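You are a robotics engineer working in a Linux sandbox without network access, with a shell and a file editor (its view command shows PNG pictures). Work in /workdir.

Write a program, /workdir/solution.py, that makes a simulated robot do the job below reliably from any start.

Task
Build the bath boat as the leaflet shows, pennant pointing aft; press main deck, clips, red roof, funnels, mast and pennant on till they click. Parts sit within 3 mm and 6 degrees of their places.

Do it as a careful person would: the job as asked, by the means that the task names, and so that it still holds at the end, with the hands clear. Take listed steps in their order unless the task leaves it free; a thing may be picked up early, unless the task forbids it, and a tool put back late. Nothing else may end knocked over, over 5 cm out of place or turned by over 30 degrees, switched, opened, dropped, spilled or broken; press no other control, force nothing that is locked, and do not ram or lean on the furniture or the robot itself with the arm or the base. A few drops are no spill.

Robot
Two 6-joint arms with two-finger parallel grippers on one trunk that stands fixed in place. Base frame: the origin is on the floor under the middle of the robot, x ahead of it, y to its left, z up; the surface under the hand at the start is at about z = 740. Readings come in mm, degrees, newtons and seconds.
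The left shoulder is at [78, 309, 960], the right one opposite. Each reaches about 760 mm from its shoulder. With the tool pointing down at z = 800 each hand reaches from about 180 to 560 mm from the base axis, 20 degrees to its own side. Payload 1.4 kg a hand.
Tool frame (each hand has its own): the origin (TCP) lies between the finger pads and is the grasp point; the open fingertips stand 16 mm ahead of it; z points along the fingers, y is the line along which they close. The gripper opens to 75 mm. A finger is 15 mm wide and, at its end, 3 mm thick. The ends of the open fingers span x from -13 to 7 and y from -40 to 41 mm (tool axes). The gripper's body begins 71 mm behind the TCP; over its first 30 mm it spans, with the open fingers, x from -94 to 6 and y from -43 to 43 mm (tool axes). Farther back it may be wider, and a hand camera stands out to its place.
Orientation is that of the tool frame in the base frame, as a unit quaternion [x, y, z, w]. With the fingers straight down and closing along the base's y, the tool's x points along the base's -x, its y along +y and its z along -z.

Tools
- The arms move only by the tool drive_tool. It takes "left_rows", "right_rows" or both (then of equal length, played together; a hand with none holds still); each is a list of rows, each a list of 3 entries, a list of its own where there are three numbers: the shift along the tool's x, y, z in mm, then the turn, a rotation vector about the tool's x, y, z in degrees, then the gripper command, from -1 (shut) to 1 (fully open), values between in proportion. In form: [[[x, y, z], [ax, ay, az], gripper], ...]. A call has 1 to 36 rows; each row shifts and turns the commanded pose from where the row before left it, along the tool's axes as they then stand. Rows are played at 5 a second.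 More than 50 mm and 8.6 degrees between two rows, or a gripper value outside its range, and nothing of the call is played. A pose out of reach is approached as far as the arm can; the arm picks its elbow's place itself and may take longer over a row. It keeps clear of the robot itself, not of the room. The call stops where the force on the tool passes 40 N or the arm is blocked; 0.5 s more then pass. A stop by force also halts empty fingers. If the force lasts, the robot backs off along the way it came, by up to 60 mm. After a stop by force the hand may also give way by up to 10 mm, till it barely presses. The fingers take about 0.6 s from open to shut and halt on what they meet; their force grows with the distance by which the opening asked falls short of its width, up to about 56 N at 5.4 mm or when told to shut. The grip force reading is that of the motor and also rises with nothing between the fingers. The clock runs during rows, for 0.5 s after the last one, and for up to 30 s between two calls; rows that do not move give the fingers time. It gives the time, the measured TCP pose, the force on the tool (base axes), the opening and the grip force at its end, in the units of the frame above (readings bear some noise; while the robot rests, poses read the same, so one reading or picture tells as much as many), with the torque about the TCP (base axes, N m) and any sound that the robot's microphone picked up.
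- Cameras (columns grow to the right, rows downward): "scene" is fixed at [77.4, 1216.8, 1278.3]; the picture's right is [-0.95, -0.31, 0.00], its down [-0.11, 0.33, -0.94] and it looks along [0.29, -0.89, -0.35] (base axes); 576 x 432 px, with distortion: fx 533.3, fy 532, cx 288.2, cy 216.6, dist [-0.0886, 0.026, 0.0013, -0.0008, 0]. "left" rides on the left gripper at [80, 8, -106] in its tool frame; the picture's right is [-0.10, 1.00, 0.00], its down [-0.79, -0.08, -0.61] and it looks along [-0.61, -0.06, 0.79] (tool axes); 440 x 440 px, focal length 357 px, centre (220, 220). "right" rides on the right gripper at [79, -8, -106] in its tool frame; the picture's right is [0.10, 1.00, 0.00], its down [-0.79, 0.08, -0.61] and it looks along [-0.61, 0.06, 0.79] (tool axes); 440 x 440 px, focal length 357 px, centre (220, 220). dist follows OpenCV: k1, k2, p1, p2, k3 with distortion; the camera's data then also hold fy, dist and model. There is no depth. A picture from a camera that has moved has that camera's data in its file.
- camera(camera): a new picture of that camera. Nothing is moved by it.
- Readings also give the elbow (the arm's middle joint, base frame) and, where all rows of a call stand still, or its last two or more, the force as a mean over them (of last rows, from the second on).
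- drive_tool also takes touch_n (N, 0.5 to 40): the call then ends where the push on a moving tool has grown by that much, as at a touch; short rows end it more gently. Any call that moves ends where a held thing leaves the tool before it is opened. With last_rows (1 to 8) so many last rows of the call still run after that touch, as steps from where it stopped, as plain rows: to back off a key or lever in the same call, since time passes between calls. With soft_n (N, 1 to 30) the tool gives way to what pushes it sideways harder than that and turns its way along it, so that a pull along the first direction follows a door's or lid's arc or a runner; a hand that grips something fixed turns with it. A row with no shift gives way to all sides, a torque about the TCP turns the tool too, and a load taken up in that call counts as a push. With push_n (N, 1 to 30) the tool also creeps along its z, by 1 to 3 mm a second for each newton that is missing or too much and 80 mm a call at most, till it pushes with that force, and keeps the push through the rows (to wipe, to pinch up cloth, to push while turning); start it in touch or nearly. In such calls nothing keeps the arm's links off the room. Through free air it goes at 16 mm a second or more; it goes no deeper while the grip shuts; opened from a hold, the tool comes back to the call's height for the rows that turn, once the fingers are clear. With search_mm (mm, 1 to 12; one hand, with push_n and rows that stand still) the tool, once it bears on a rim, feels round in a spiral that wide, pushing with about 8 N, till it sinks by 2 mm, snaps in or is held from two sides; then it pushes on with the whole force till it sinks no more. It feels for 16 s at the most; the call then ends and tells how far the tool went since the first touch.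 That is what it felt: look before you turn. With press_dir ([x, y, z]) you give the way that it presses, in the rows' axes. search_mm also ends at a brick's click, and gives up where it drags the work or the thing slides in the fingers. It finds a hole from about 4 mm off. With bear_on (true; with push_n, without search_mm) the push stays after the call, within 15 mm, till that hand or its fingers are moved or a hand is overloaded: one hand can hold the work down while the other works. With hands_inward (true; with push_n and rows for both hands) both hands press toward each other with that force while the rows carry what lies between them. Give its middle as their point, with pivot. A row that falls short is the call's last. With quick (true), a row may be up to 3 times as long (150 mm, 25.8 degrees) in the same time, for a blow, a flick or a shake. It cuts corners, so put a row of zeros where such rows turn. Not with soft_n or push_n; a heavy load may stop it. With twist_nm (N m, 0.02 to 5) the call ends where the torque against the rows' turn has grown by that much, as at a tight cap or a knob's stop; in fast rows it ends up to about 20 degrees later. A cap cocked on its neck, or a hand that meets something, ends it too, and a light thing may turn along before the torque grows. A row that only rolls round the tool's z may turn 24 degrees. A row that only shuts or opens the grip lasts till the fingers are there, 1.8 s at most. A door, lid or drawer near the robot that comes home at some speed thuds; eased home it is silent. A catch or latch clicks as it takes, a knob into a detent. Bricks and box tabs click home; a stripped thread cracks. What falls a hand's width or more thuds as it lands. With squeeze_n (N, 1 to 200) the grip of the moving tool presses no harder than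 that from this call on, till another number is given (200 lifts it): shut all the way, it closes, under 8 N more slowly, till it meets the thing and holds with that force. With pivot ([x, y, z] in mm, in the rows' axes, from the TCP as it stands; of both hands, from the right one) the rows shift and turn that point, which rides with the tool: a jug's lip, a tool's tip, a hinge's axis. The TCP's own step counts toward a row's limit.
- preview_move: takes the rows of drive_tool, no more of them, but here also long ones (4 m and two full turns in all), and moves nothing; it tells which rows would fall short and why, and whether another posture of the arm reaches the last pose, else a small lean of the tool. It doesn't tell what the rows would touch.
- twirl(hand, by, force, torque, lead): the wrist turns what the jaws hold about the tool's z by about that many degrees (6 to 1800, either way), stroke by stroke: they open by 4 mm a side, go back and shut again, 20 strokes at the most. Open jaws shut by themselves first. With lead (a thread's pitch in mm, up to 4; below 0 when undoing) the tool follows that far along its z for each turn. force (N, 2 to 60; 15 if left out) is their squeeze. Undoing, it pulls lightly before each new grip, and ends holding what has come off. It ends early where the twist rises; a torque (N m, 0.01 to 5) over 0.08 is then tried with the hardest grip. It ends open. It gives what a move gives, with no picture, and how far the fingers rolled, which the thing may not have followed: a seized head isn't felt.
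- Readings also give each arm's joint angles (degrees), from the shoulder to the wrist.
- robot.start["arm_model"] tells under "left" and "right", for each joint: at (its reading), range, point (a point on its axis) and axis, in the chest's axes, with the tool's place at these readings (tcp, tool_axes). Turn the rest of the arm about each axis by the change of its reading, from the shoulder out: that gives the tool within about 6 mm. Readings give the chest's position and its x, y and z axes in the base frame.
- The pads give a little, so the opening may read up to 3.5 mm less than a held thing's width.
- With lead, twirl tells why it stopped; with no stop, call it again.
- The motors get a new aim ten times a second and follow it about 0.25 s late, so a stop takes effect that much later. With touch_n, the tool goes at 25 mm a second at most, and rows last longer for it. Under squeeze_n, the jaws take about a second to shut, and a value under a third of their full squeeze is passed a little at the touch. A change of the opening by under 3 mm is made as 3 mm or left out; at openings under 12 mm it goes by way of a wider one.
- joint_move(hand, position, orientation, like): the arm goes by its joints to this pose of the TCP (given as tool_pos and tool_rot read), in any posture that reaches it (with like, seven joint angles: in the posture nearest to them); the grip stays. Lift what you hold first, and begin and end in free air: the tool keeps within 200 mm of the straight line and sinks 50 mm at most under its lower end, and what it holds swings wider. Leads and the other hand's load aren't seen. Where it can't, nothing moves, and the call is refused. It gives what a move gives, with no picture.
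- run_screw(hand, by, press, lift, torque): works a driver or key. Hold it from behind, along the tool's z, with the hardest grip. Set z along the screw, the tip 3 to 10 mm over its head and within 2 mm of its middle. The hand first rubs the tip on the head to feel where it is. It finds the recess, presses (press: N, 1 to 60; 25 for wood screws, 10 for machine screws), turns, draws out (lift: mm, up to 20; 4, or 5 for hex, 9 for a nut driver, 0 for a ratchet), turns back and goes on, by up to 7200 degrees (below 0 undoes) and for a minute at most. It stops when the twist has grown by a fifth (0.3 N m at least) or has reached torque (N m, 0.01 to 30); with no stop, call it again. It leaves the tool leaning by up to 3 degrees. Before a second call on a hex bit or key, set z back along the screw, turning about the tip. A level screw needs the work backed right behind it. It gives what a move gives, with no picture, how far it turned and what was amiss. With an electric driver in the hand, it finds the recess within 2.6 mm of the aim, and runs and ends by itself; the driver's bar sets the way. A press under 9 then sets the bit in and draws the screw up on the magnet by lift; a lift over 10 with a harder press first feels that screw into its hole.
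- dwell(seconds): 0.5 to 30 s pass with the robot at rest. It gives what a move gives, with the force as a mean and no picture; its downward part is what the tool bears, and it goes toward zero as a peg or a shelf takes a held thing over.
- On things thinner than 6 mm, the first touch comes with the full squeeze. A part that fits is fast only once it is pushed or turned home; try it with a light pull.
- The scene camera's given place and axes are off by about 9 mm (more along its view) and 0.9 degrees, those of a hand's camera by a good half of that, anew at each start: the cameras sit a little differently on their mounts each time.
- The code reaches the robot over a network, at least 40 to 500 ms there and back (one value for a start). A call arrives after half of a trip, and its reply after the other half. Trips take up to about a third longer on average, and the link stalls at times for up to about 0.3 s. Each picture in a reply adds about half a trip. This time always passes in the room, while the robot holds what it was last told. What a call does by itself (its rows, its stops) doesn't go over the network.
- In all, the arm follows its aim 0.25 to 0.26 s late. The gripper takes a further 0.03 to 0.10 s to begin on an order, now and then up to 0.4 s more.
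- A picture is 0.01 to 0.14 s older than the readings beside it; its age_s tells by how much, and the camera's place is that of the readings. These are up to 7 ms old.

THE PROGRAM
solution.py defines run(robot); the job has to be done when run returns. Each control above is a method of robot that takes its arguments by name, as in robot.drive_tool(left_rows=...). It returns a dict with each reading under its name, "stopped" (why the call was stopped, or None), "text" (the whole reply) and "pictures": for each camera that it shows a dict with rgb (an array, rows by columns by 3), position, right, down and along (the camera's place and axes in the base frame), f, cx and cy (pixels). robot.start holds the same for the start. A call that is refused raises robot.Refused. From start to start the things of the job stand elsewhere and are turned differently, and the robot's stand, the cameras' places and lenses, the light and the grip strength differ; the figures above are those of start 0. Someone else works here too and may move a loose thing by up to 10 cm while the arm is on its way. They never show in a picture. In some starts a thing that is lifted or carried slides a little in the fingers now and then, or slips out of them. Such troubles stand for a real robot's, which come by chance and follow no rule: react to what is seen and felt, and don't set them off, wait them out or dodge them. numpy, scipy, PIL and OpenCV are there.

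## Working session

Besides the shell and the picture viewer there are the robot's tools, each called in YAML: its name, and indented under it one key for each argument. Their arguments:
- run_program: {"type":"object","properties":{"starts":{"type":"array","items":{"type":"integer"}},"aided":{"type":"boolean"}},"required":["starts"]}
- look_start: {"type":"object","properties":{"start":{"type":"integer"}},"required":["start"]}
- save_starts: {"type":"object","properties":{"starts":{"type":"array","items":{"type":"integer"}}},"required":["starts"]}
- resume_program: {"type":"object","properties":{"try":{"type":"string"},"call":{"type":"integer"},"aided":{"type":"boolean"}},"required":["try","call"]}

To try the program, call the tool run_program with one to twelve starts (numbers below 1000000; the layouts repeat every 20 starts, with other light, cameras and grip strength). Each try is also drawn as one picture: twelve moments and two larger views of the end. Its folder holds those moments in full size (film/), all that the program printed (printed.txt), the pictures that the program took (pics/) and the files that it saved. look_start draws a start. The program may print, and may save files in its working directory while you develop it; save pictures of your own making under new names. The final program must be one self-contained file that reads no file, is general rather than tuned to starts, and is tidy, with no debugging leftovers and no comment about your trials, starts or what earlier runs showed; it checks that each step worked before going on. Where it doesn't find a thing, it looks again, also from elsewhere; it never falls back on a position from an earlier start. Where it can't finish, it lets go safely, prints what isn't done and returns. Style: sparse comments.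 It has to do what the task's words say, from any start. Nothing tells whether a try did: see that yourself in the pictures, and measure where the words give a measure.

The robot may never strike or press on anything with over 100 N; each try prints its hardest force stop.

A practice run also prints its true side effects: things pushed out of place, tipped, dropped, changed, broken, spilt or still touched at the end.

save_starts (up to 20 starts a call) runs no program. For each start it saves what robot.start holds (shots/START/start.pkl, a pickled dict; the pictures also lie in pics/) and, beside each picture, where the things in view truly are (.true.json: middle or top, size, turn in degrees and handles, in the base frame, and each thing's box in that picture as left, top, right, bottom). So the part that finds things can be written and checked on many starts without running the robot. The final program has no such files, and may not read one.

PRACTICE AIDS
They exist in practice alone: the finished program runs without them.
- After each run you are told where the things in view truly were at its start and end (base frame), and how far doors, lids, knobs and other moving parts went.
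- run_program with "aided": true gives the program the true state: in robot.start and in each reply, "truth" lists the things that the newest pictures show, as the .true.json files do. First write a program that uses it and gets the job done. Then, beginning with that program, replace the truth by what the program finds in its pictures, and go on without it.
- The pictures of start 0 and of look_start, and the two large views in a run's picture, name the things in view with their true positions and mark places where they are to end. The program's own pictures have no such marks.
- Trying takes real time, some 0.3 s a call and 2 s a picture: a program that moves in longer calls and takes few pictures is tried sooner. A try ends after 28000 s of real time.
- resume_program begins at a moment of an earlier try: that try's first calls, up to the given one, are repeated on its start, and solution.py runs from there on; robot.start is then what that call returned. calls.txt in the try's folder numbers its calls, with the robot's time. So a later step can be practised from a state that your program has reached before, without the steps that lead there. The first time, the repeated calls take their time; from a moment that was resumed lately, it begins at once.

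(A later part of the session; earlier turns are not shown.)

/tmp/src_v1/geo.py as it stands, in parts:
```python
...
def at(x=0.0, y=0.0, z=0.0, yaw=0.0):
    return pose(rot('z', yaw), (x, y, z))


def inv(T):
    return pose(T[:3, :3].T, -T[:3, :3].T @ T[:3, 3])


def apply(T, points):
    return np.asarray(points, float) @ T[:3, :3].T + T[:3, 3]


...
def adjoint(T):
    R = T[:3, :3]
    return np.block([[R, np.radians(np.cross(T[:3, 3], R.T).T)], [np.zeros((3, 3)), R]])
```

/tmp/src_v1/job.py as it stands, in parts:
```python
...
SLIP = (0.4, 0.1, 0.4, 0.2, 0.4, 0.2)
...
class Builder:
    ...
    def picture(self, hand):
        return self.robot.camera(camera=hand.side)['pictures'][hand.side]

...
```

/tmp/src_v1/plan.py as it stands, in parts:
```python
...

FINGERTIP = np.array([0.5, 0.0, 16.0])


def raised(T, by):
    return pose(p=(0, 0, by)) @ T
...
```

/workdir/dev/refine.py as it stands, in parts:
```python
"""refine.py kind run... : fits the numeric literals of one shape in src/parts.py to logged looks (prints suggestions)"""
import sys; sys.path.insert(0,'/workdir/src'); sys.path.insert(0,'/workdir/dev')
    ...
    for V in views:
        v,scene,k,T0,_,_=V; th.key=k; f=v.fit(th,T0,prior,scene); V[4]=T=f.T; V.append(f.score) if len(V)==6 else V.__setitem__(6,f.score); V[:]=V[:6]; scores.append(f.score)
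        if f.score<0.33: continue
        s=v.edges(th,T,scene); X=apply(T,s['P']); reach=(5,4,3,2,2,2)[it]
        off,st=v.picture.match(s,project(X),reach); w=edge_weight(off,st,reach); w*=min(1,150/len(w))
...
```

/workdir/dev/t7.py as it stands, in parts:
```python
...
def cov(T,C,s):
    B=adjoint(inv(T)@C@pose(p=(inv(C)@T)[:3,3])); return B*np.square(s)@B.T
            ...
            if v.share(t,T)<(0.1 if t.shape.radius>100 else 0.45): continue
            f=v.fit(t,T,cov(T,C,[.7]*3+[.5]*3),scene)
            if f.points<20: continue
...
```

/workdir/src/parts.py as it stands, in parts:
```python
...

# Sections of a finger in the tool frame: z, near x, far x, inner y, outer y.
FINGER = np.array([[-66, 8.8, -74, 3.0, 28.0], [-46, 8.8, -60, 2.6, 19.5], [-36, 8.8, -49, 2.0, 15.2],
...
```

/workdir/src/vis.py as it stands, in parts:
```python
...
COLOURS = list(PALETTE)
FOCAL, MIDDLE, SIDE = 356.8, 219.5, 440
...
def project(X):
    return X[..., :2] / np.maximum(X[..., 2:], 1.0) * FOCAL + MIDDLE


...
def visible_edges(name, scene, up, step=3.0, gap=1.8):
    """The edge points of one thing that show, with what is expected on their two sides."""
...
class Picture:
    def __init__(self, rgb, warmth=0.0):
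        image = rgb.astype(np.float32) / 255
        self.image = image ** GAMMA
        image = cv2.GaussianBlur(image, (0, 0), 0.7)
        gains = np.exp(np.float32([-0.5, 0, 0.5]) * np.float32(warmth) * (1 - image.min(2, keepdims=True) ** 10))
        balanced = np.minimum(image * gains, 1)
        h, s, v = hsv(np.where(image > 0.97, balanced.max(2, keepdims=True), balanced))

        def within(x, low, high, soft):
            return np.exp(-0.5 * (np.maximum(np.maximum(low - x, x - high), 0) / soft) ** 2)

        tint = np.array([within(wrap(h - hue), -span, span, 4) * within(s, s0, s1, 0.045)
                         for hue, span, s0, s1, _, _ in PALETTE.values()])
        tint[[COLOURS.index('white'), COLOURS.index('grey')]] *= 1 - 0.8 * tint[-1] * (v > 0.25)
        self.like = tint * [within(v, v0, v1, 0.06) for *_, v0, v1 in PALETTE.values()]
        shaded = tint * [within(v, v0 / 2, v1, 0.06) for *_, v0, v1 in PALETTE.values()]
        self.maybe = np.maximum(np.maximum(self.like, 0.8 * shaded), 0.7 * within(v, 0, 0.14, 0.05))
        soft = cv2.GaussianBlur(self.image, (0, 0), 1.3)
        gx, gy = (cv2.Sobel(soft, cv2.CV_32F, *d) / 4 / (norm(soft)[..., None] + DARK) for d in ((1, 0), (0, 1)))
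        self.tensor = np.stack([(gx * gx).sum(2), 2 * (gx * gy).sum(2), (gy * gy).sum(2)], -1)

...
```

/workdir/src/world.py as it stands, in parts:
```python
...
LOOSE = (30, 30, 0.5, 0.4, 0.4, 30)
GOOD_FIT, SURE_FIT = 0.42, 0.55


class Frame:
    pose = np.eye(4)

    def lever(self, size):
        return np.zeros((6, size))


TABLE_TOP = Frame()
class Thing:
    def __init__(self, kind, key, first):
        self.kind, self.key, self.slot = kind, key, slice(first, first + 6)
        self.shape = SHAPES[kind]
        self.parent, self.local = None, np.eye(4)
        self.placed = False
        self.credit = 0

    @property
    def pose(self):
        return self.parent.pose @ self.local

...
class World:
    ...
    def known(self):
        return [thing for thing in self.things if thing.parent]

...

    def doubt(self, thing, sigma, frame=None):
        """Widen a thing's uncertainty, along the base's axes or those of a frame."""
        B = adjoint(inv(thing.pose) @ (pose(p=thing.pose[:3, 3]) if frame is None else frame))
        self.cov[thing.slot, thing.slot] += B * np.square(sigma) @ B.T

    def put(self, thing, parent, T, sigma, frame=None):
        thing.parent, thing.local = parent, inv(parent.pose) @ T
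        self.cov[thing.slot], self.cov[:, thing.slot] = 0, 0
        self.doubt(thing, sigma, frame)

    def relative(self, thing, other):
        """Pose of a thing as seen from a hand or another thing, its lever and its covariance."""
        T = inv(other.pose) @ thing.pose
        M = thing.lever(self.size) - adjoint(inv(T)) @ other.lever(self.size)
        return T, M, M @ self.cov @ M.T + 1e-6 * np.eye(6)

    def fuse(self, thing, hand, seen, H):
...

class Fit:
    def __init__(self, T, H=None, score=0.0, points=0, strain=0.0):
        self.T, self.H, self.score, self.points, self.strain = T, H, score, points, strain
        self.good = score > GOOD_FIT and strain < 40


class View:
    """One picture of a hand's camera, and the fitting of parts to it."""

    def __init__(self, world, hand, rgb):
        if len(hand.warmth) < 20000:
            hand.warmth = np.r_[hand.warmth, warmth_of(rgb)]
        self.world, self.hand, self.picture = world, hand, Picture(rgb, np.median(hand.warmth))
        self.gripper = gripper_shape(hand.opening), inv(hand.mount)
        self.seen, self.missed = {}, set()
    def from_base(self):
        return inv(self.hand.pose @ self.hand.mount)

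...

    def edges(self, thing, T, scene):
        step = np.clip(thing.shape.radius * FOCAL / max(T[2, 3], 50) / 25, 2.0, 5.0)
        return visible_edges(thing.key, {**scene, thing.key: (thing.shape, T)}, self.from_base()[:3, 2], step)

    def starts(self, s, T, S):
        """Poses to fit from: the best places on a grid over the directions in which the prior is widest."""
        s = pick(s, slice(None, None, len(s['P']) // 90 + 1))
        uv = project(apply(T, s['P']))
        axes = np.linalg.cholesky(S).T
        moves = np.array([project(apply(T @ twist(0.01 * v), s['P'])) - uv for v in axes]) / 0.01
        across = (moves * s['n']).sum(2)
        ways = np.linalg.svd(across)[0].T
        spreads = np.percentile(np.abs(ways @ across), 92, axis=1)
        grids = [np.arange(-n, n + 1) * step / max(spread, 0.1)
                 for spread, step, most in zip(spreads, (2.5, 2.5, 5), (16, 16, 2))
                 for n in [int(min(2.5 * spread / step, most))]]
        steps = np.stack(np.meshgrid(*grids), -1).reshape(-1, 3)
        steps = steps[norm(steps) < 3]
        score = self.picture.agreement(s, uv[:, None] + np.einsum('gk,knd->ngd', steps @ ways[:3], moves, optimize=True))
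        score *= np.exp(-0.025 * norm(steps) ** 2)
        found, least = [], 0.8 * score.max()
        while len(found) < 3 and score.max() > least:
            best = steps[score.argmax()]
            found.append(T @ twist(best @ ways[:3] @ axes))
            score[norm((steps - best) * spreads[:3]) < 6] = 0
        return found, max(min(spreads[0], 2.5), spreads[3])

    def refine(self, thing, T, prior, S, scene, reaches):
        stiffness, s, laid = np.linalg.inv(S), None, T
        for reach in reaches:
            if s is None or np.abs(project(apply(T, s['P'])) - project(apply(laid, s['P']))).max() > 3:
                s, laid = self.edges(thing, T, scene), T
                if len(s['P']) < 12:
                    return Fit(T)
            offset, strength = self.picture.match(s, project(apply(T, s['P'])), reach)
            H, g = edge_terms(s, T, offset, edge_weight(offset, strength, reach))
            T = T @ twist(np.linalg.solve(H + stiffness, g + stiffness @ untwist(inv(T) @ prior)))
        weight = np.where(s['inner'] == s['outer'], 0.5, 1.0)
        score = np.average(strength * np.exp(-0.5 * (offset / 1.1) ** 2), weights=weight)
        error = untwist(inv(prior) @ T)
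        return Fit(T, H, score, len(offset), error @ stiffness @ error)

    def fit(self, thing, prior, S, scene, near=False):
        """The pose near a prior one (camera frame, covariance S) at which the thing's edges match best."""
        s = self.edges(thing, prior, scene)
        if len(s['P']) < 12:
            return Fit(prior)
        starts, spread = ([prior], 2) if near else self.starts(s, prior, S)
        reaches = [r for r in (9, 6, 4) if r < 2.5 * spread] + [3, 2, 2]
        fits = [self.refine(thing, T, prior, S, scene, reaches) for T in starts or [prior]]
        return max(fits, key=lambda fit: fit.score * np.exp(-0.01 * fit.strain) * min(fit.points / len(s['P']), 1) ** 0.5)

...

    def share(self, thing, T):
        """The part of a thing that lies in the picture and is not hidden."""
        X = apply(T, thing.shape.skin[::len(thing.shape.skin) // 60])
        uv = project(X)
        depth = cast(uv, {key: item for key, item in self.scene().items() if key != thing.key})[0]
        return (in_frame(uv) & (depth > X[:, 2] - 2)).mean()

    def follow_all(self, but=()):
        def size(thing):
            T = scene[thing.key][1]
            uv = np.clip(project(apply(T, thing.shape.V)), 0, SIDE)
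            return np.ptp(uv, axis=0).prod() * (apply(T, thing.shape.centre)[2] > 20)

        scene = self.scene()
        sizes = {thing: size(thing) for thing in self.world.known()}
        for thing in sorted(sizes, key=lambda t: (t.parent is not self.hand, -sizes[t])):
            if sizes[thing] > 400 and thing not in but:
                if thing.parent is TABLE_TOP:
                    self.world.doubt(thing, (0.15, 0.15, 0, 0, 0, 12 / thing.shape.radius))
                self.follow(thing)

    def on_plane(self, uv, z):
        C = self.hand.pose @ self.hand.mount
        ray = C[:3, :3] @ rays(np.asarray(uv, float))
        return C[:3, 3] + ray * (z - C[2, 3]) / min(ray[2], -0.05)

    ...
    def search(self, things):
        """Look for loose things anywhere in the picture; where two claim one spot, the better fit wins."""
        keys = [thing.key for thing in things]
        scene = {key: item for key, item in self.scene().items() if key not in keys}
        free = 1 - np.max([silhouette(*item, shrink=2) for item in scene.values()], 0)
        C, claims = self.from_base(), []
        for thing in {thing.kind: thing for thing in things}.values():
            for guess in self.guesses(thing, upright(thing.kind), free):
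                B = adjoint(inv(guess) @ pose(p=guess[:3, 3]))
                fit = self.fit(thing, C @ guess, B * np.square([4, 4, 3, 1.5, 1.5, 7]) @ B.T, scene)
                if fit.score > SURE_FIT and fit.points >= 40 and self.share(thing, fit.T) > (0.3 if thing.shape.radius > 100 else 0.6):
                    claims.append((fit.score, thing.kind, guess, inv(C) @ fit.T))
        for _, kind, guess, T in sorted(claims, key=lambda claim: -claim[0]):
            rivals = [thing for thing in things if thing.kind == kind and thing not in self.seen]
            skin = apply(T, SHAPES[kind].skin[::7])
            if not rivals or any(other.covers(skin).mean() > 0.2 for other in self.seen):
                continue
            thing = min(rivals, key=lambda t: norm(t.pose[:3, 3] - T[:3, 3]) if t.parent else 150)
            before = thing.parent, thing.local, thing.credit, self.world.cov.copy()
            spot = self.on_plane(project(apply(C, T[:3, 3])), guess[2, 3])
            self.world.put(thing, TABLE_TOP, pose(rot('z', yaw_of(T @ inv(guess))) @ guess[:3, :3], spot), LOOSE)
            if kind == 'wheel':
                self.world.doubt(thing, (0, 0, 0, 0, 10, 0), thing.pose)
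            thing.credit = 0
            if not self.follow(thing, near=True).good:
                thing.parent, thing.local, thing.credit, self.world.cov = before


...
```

View /tmp/m.png

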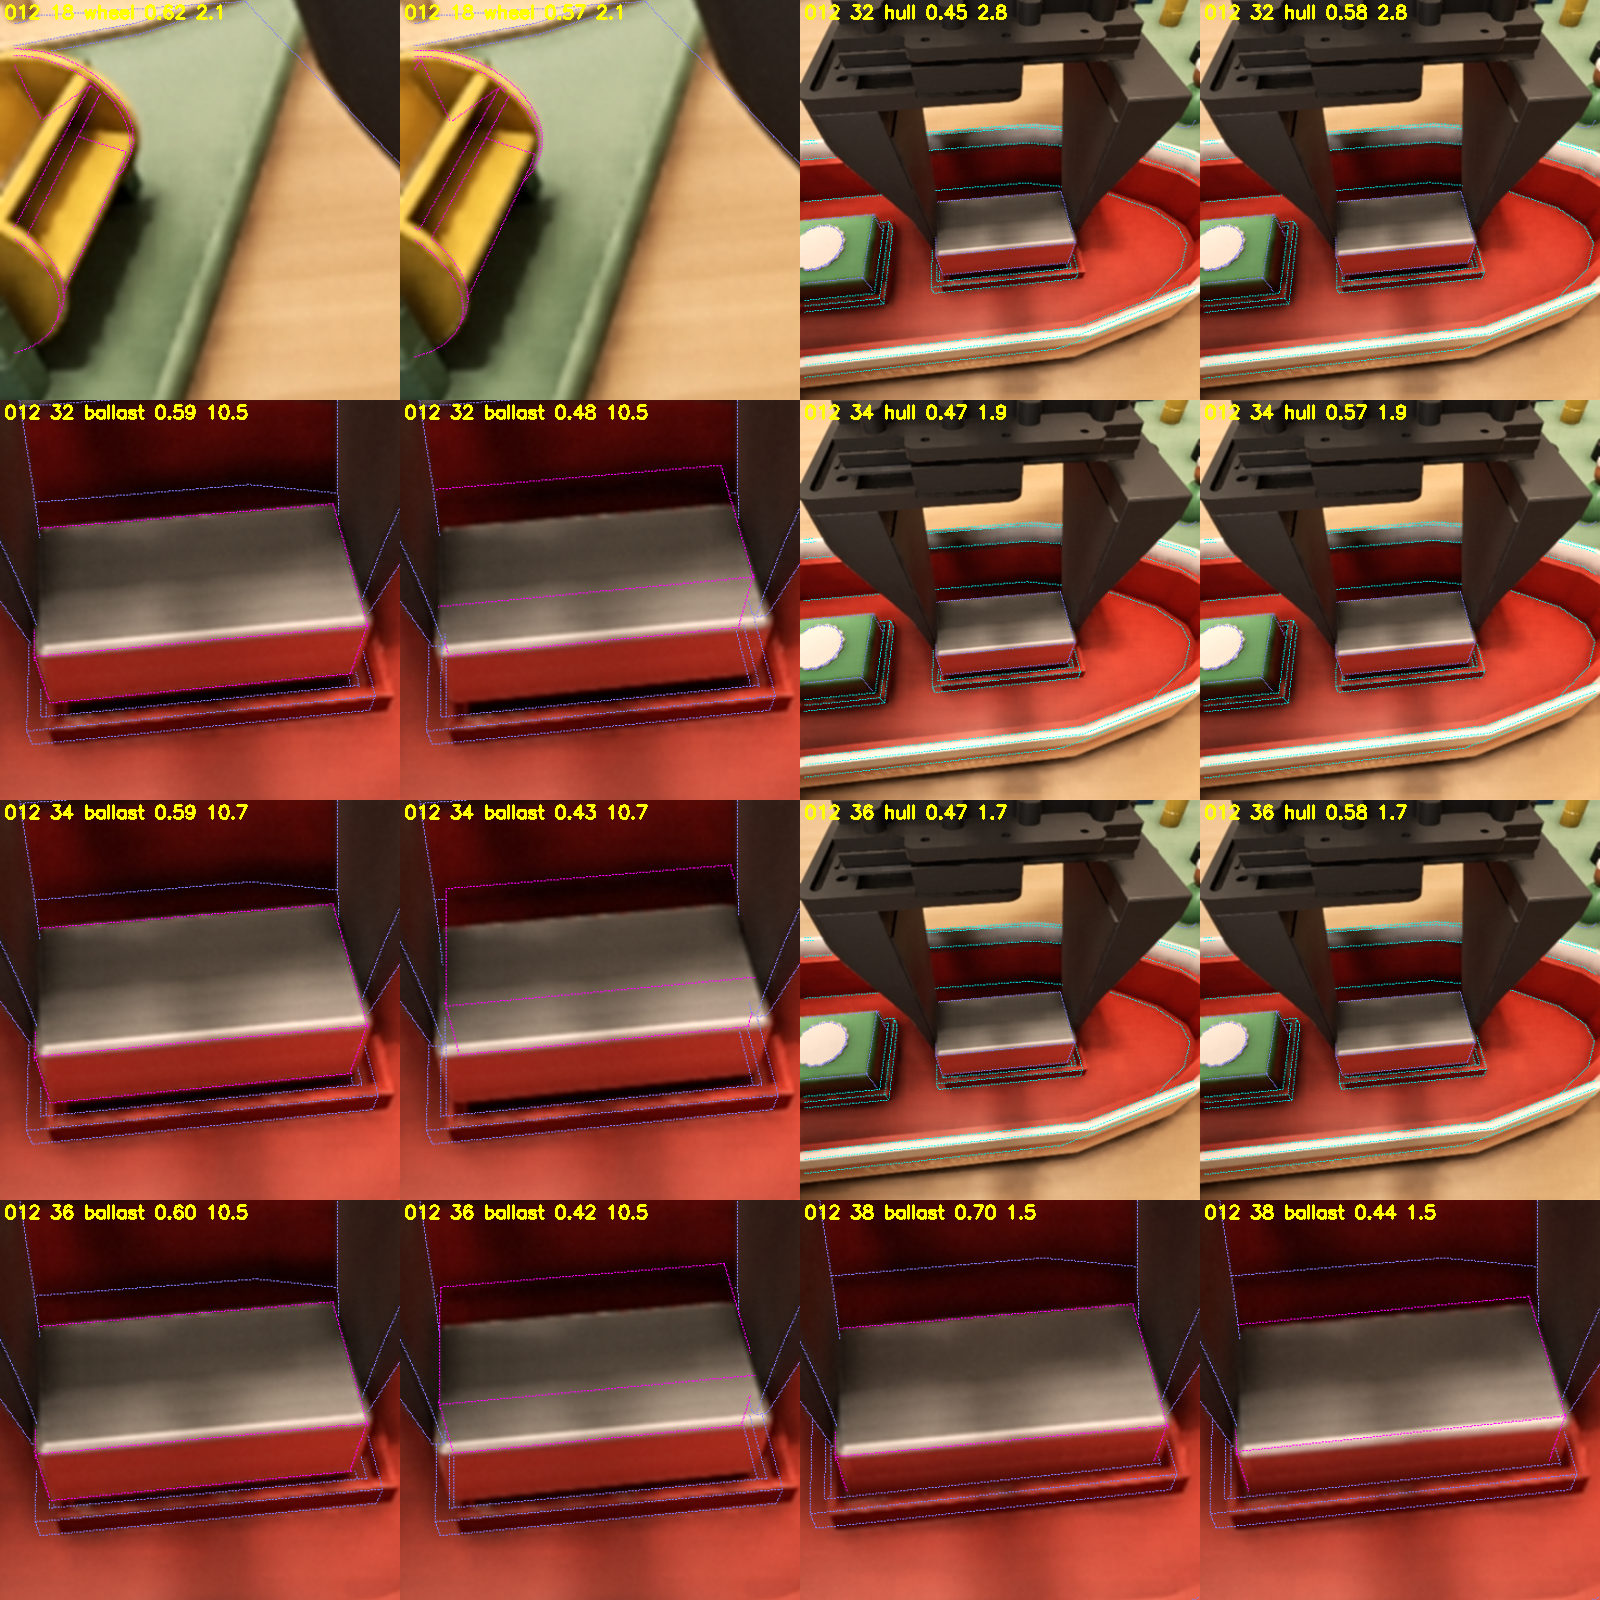

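```bash
cd /workdir; python3 - <<'E'
def sub(f,a,b):
    s=open(f).read(); assert s.count(a)>=1,(f,a); open(f,'w').write(s.replace(a,b))
P='src/parts.py'; V='src/vis.py'; W='src/world.py'
sub(V,"0.7 * within(v, 0, 0.14, 0.05))\n","0.7 * within(v, 0, 0.14, 0.05))\n        self.maybe[COLOURS.index('steel')].clip(0.6, out=self.maybe[COLOURS.index('steel')])\n")
sub(V,"'grey'","'steel'"); sub(P,"'grey'","'steel'")
s=open(W).read()
a=s.index("    def doubt(self"); b=s.index("    def put(self")
s=s[:a]+'''    def doubt(self, thing, sigma, frame=None):
        self.cov[thing.slot, thing.slot] += spread(thing.pose, sigma, frame)

'''+s[b:]
s=s.replace('''class Frame:
''','''def spread(T, sigma, frame=None):
    """Covariance, in the frame T, of moves along the base's axes or along those of another frame."""
    B = adjoint(inv(T) @ (pose(p=T[:3, 3]) if frame is None else frame))
    return B * np.square(sigma) @ B.T


class Frame:
''')
s=s.replace("GOOD_FIT, SURE_FIT = 0.42, 0.55","SLIP, JOLT = (3, 0.3, 3, 1.5, 8, 1.5), (4, 4, 1, 1, 1, 2)\nGOOD_FIT, SURE_FIT = 0.38, 0.55")
a=s.index("class Fit:"); b=s.index("class View:")
s=s[:a]+'''class Fit:
    def __init__(self, T, H=None, score=0.0, points=0, strain=0.0):
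        self.T, self.H, self.score, self.points, self.strain = T, H, score, points, strain
        self.good = score > GOOD_FIT and strain < 40
        self.merit = score * np.exp(-0.005 * strain)


'''+s[b:]
a=s.index("    def edges(self, thing"); b=s.index("    def starts(self")
s=s[:a]+'''    def edges(self, group, T, scene):
        """The visible edge points of things that move as one, in the frame of the first, which is at T."""
        places = [inv(group[0].pose) @ thing.pose for thing in group] if group[1:] else [np.eye(4)]
        scene = {**scene, **{thing.key: (thing.shape, T @ place) for thing, place in zip(group, places)}}
        step = np.clip(group[0].shape.radius * FOCAL / max(T[2, 3], 50) / 25, 2.0, 5.0)
        tables = [visible_edges(thing.key, scene, self.from_base()[:3, 2], step) for thing in group]
        for s, place in zip(tables, places):
            s['P'] = apply(place, s['P'])
        return {key: np.concatenate([s[key] for s in tables]) for key in tables[0]}

'''+s[b:]
s=s.replace("len(s['P']) // 90 + 1","len(s['P']) // 130 + 1")
s=s.replace("def refine(self, thing, T, prior","def refine(self, group, T, prior").replace("s, laid = self.edges(thing, T, scene), T","s, laid = self.edges(group, T, scene), T")
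a=s.index("    def fit(self, thing"); b=s.index("    def share(self")
s=s[:a]+'''    def fit(self, group, prior, S, scene, near=False):
        """The pose near a prior one (camera frame, covariance S) at which the edges match best."""
        s = self.edges(group, prior, scene)
        if len(s['P']) < 12:
            return Fit(prior)
        starts, slack = ([], 2) if near else self.starts(s, prior, S)
        reaches = [r for r in (9, 6, 4) if r < 2.5 * slack] + [3, 2, 2]
        fits = [self.refine(group, T, prior, S, scene, reaches) for T in starts or [prior]]
        for fit in fits:
            fit.merit *= min(fit.points / len(s['P']), 1) ** 0.5
        return max(fits, key=lambda fit: fit.merit)

    def follow(self, thing, jolt=None, riders=(), near=False):
        """Fit a thing where it is expected; with a jolt (a covariance), also try whether it has been shifted."""
        T, _, S = self.world.relative(thing, self.hand)
        group, prior, scene = [thing, *riders], inv(self.hand.mount) @ T, self.scene()
        fit = self.fit(group, prior, S, scene, near)
        if jolt is not None and fit.points and fit.merit < 0.8:
            other = self.fit(group, prior, S + jolt, scene)
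            if other.good and other.merit > 1.1 * fit.merit and other.points > 25:
                self.world.cov[thing.slot, thing.slot] += jolt
                fit = other
        if fit.good:
            H = np.linalg.solve(np.eye(6) + fit.H * np.repeat([0.4, 0.2], 3) ** 2, fit.H) if riders else fit.H
            self.world.fuse(thing, self.hand, self.hand.mount @ fit.T, H)
            self.seen[thing] = fit
            self.missed.discard(thing)
        elif thing not in self.seen and fit.points > 25 and self.share(thing, prior) > thing.least_share:
            self.missed.add(thing)
        return fit

'''+s[b:]
a=s.index("    def follow_all(self"); b=s.index("    def on_plane(self")
s=s[:a]+'''    def follow_all(self, suspect=None):
        """Fit all known things: first the load, then the boat as a whole, then the rest by their size in the picture."""
        def size(thing):
            T = scene[thing.key][1]
            uv = np.clip(project(apply(T, thing.shape.V)), 0, SIDE)
            return np.ptp(uv, axis=0).prod() * (apply(T, thing.shape.centre)[2] > 20 - 0.5 * thing.shape.radius)

        world, scene, grip = self.world, self.scene(), self.hand.pose @ at(*FINGERTIP)
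        things = sorted((t for t in world.known() if size(t) > 400), key=lambda t: -size(t))
        for thing in things:
            if thing.parent is self.hand:
                world.doubt(thing, np.multiply(SLIP, 0.08), grip)
                self.follow(thing, spread(thing.pose, SLIP, grip))
        riders = [thing for thing in things if thing.placed and thing is not suspect and thing.kind != 'wheel']
        if world.hull in things and world.hull.parent is TABLE_TOP:
            world.doubt(world.hull, (0.3, 0.3, 0, 0, 0, 0.2))
            self.follow(world.hull, spread(world.hull.pose, JOLT), riders)
        for thing in things:
            if isinstance(thing.parent, Hand) or thing is world.hull and not riders:
                continue
            if thing.parent is TABLE_TOP and thing is not world.hull:
                world.doubt(thing, (0.15, 0.15, 0, 0, 0, 12 / thing.shape.radius))
            if thing.kind == 'wheel':
                world.doubt(thing, (0, 0, 0, 0, 6, 0), thing.pose)
            self.follow(thing, spread(thing.pose, (4, 4, 3, 5, 5, 6)) if thing is suspect else None)

'''+s[b:]
s=s.replace('''                B = adjoint(inv(guess) @ pose(p=guess[:3, 3]))
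                fit = self.fit(thing, C @ guess, B * np.square([4, 4, 3, 1.5, 1.5, 7]) @ B.T, scene)
                if fit.score > SURE_FIT and fit.points >= 40 and self.share(thing, fit.T) > (0.3 if thing.shape.radius > 100 else 0.6):''','''                fit = self.fit([thing], C @ guess, spread(guess, (4, 4, 3, 1.5, 1.5, 7)), scene)
                if fit.score > SURE_FIT and fit.points >= 40 and self.share(thing, fit.T) > thing.least_share:''')
s=s.replace("before = thing.parent, thing.local, thing.credit, self.world.cov.copy()","before = thing.parent, thing.local, self.world.cov.copy()").replace("            thing.credit = 0\n","").replace("thing.parent, thing.local, thing.credit, self.world.cov = before","thing.parent, thing.local, self.world.cov = before")
s=s.replace("        self.credit = 0\n","        self.least_share = 0.3 if self.shape.radius > 100 else 0.6\n")
open(W,'w').write(s)
sub(P,"# Sections of a finger","FINGERTIP = np.array([0.5, 0.0, 16.0])\n# Sections of a finger")
sub('src/plan.py',"FINGERTIP = np.array([0.5, 0.0, 16.0])\n\n\n","\n")
sub('dev/t7.py',"v.fit(t,","v.fit([t],"); sub('dev/t6.py',"v.fit(t,","v.fit([t],"); sub('dev/refine.py',"v.fit(th,","v.fit([th],"); sub('dev/refine.py',"v.edges(th,","v.edges([th],")
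E
sed -n 1,8p src/plan.py; export OMP_NUM_THREADS=1 OPENBLAS_NUM_THREADS=1; python3 dev/t7.py 012 013 | tail -1; cat dev/t5.py
```

```text
from world import *


def raised(T, by):
    return pose(p=(0, 0, by)) @ T


def facing(heading, pitch):
ALL right [0.44 0.58 0.68] wrong [0.29 0.57] absent [0.07 0.2  0.29] recov 0.8743718592964824 AUC 0.9045226130653267
import sys; sys.path.insert(0,'../src')
from plan import *
from t2 import setup
import pickle,time
np.set_printoptions(precision=1,suppress=True,linewidth=200)
W=setup(0); L=pickle.load(open('../runs/007_start0/log.pkl','rb')); W.note(L[0]['rd'])
from dbg import campose
for side,h in W.hands.items():
    l=[l for l in L if l['cam']==side][0]; W.note(l['rd']); h.mount=inv(h.read)@campose(l['pic'])
def show(name,g,t,goal,t0):
    if not g: print(name,None); return
    R=t.pose@g.hold
    print(name.ljust(17),g.hand.side,'yaw',round(yaw_of(R[:3,:3]@DOWN)),'pitch',round(180-tilt_of(g.hold)),'spin',g.spin,'w',g.width,'z',apply(g.hold,FINGERTIP)[2].round(),'gap',round(g.gap,1),'margins',round(margin(g.hand,R)),round(margin(g.hand,goal@at(yaw=g.spin)@g.hold)),'cost',round(g.cost,1),'t',round(time.time()-t0,1))
goal=at(float(sys.argv[1]),float(sys.argv[2]),740,-90); t0=time.time(); show('hull',plan_grasp(W,W.hull,goal),W.hull,goal,t0); W.put(W.hull,TABLE_TOP,goal,[1]*6); N={'hull':W.hull}
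for (name,kind,on,place,depth,click),t in zip(STEPS,W.things[1:]):
    if kind=='wheel': t.local=at(450,272,774.4,-90)
    goal=N[on].pose@at(*place); t0=time.time()
    g=plan_grasp(W,t,goal,(0,) if kind in SYMMETRY or 'sailor' in kind else (0,30,-30,60,-60)); show(name,g,t,goal,t0)
    W.put(t,N[on],goal,[1]*6); N[name]=t
st=pickle.load(open('../shots/0/start.pkl','rb'))['pictures']['scene']; C=campose(st)
for uv in ((416,250),(400,340),(388,420)):
    r=C[:3,:3]@[(uv[0]-288)/533,(uv[1]-216)/533,1]; print(C[:3,3]+r*(740-C[2,3])/r[2])
```

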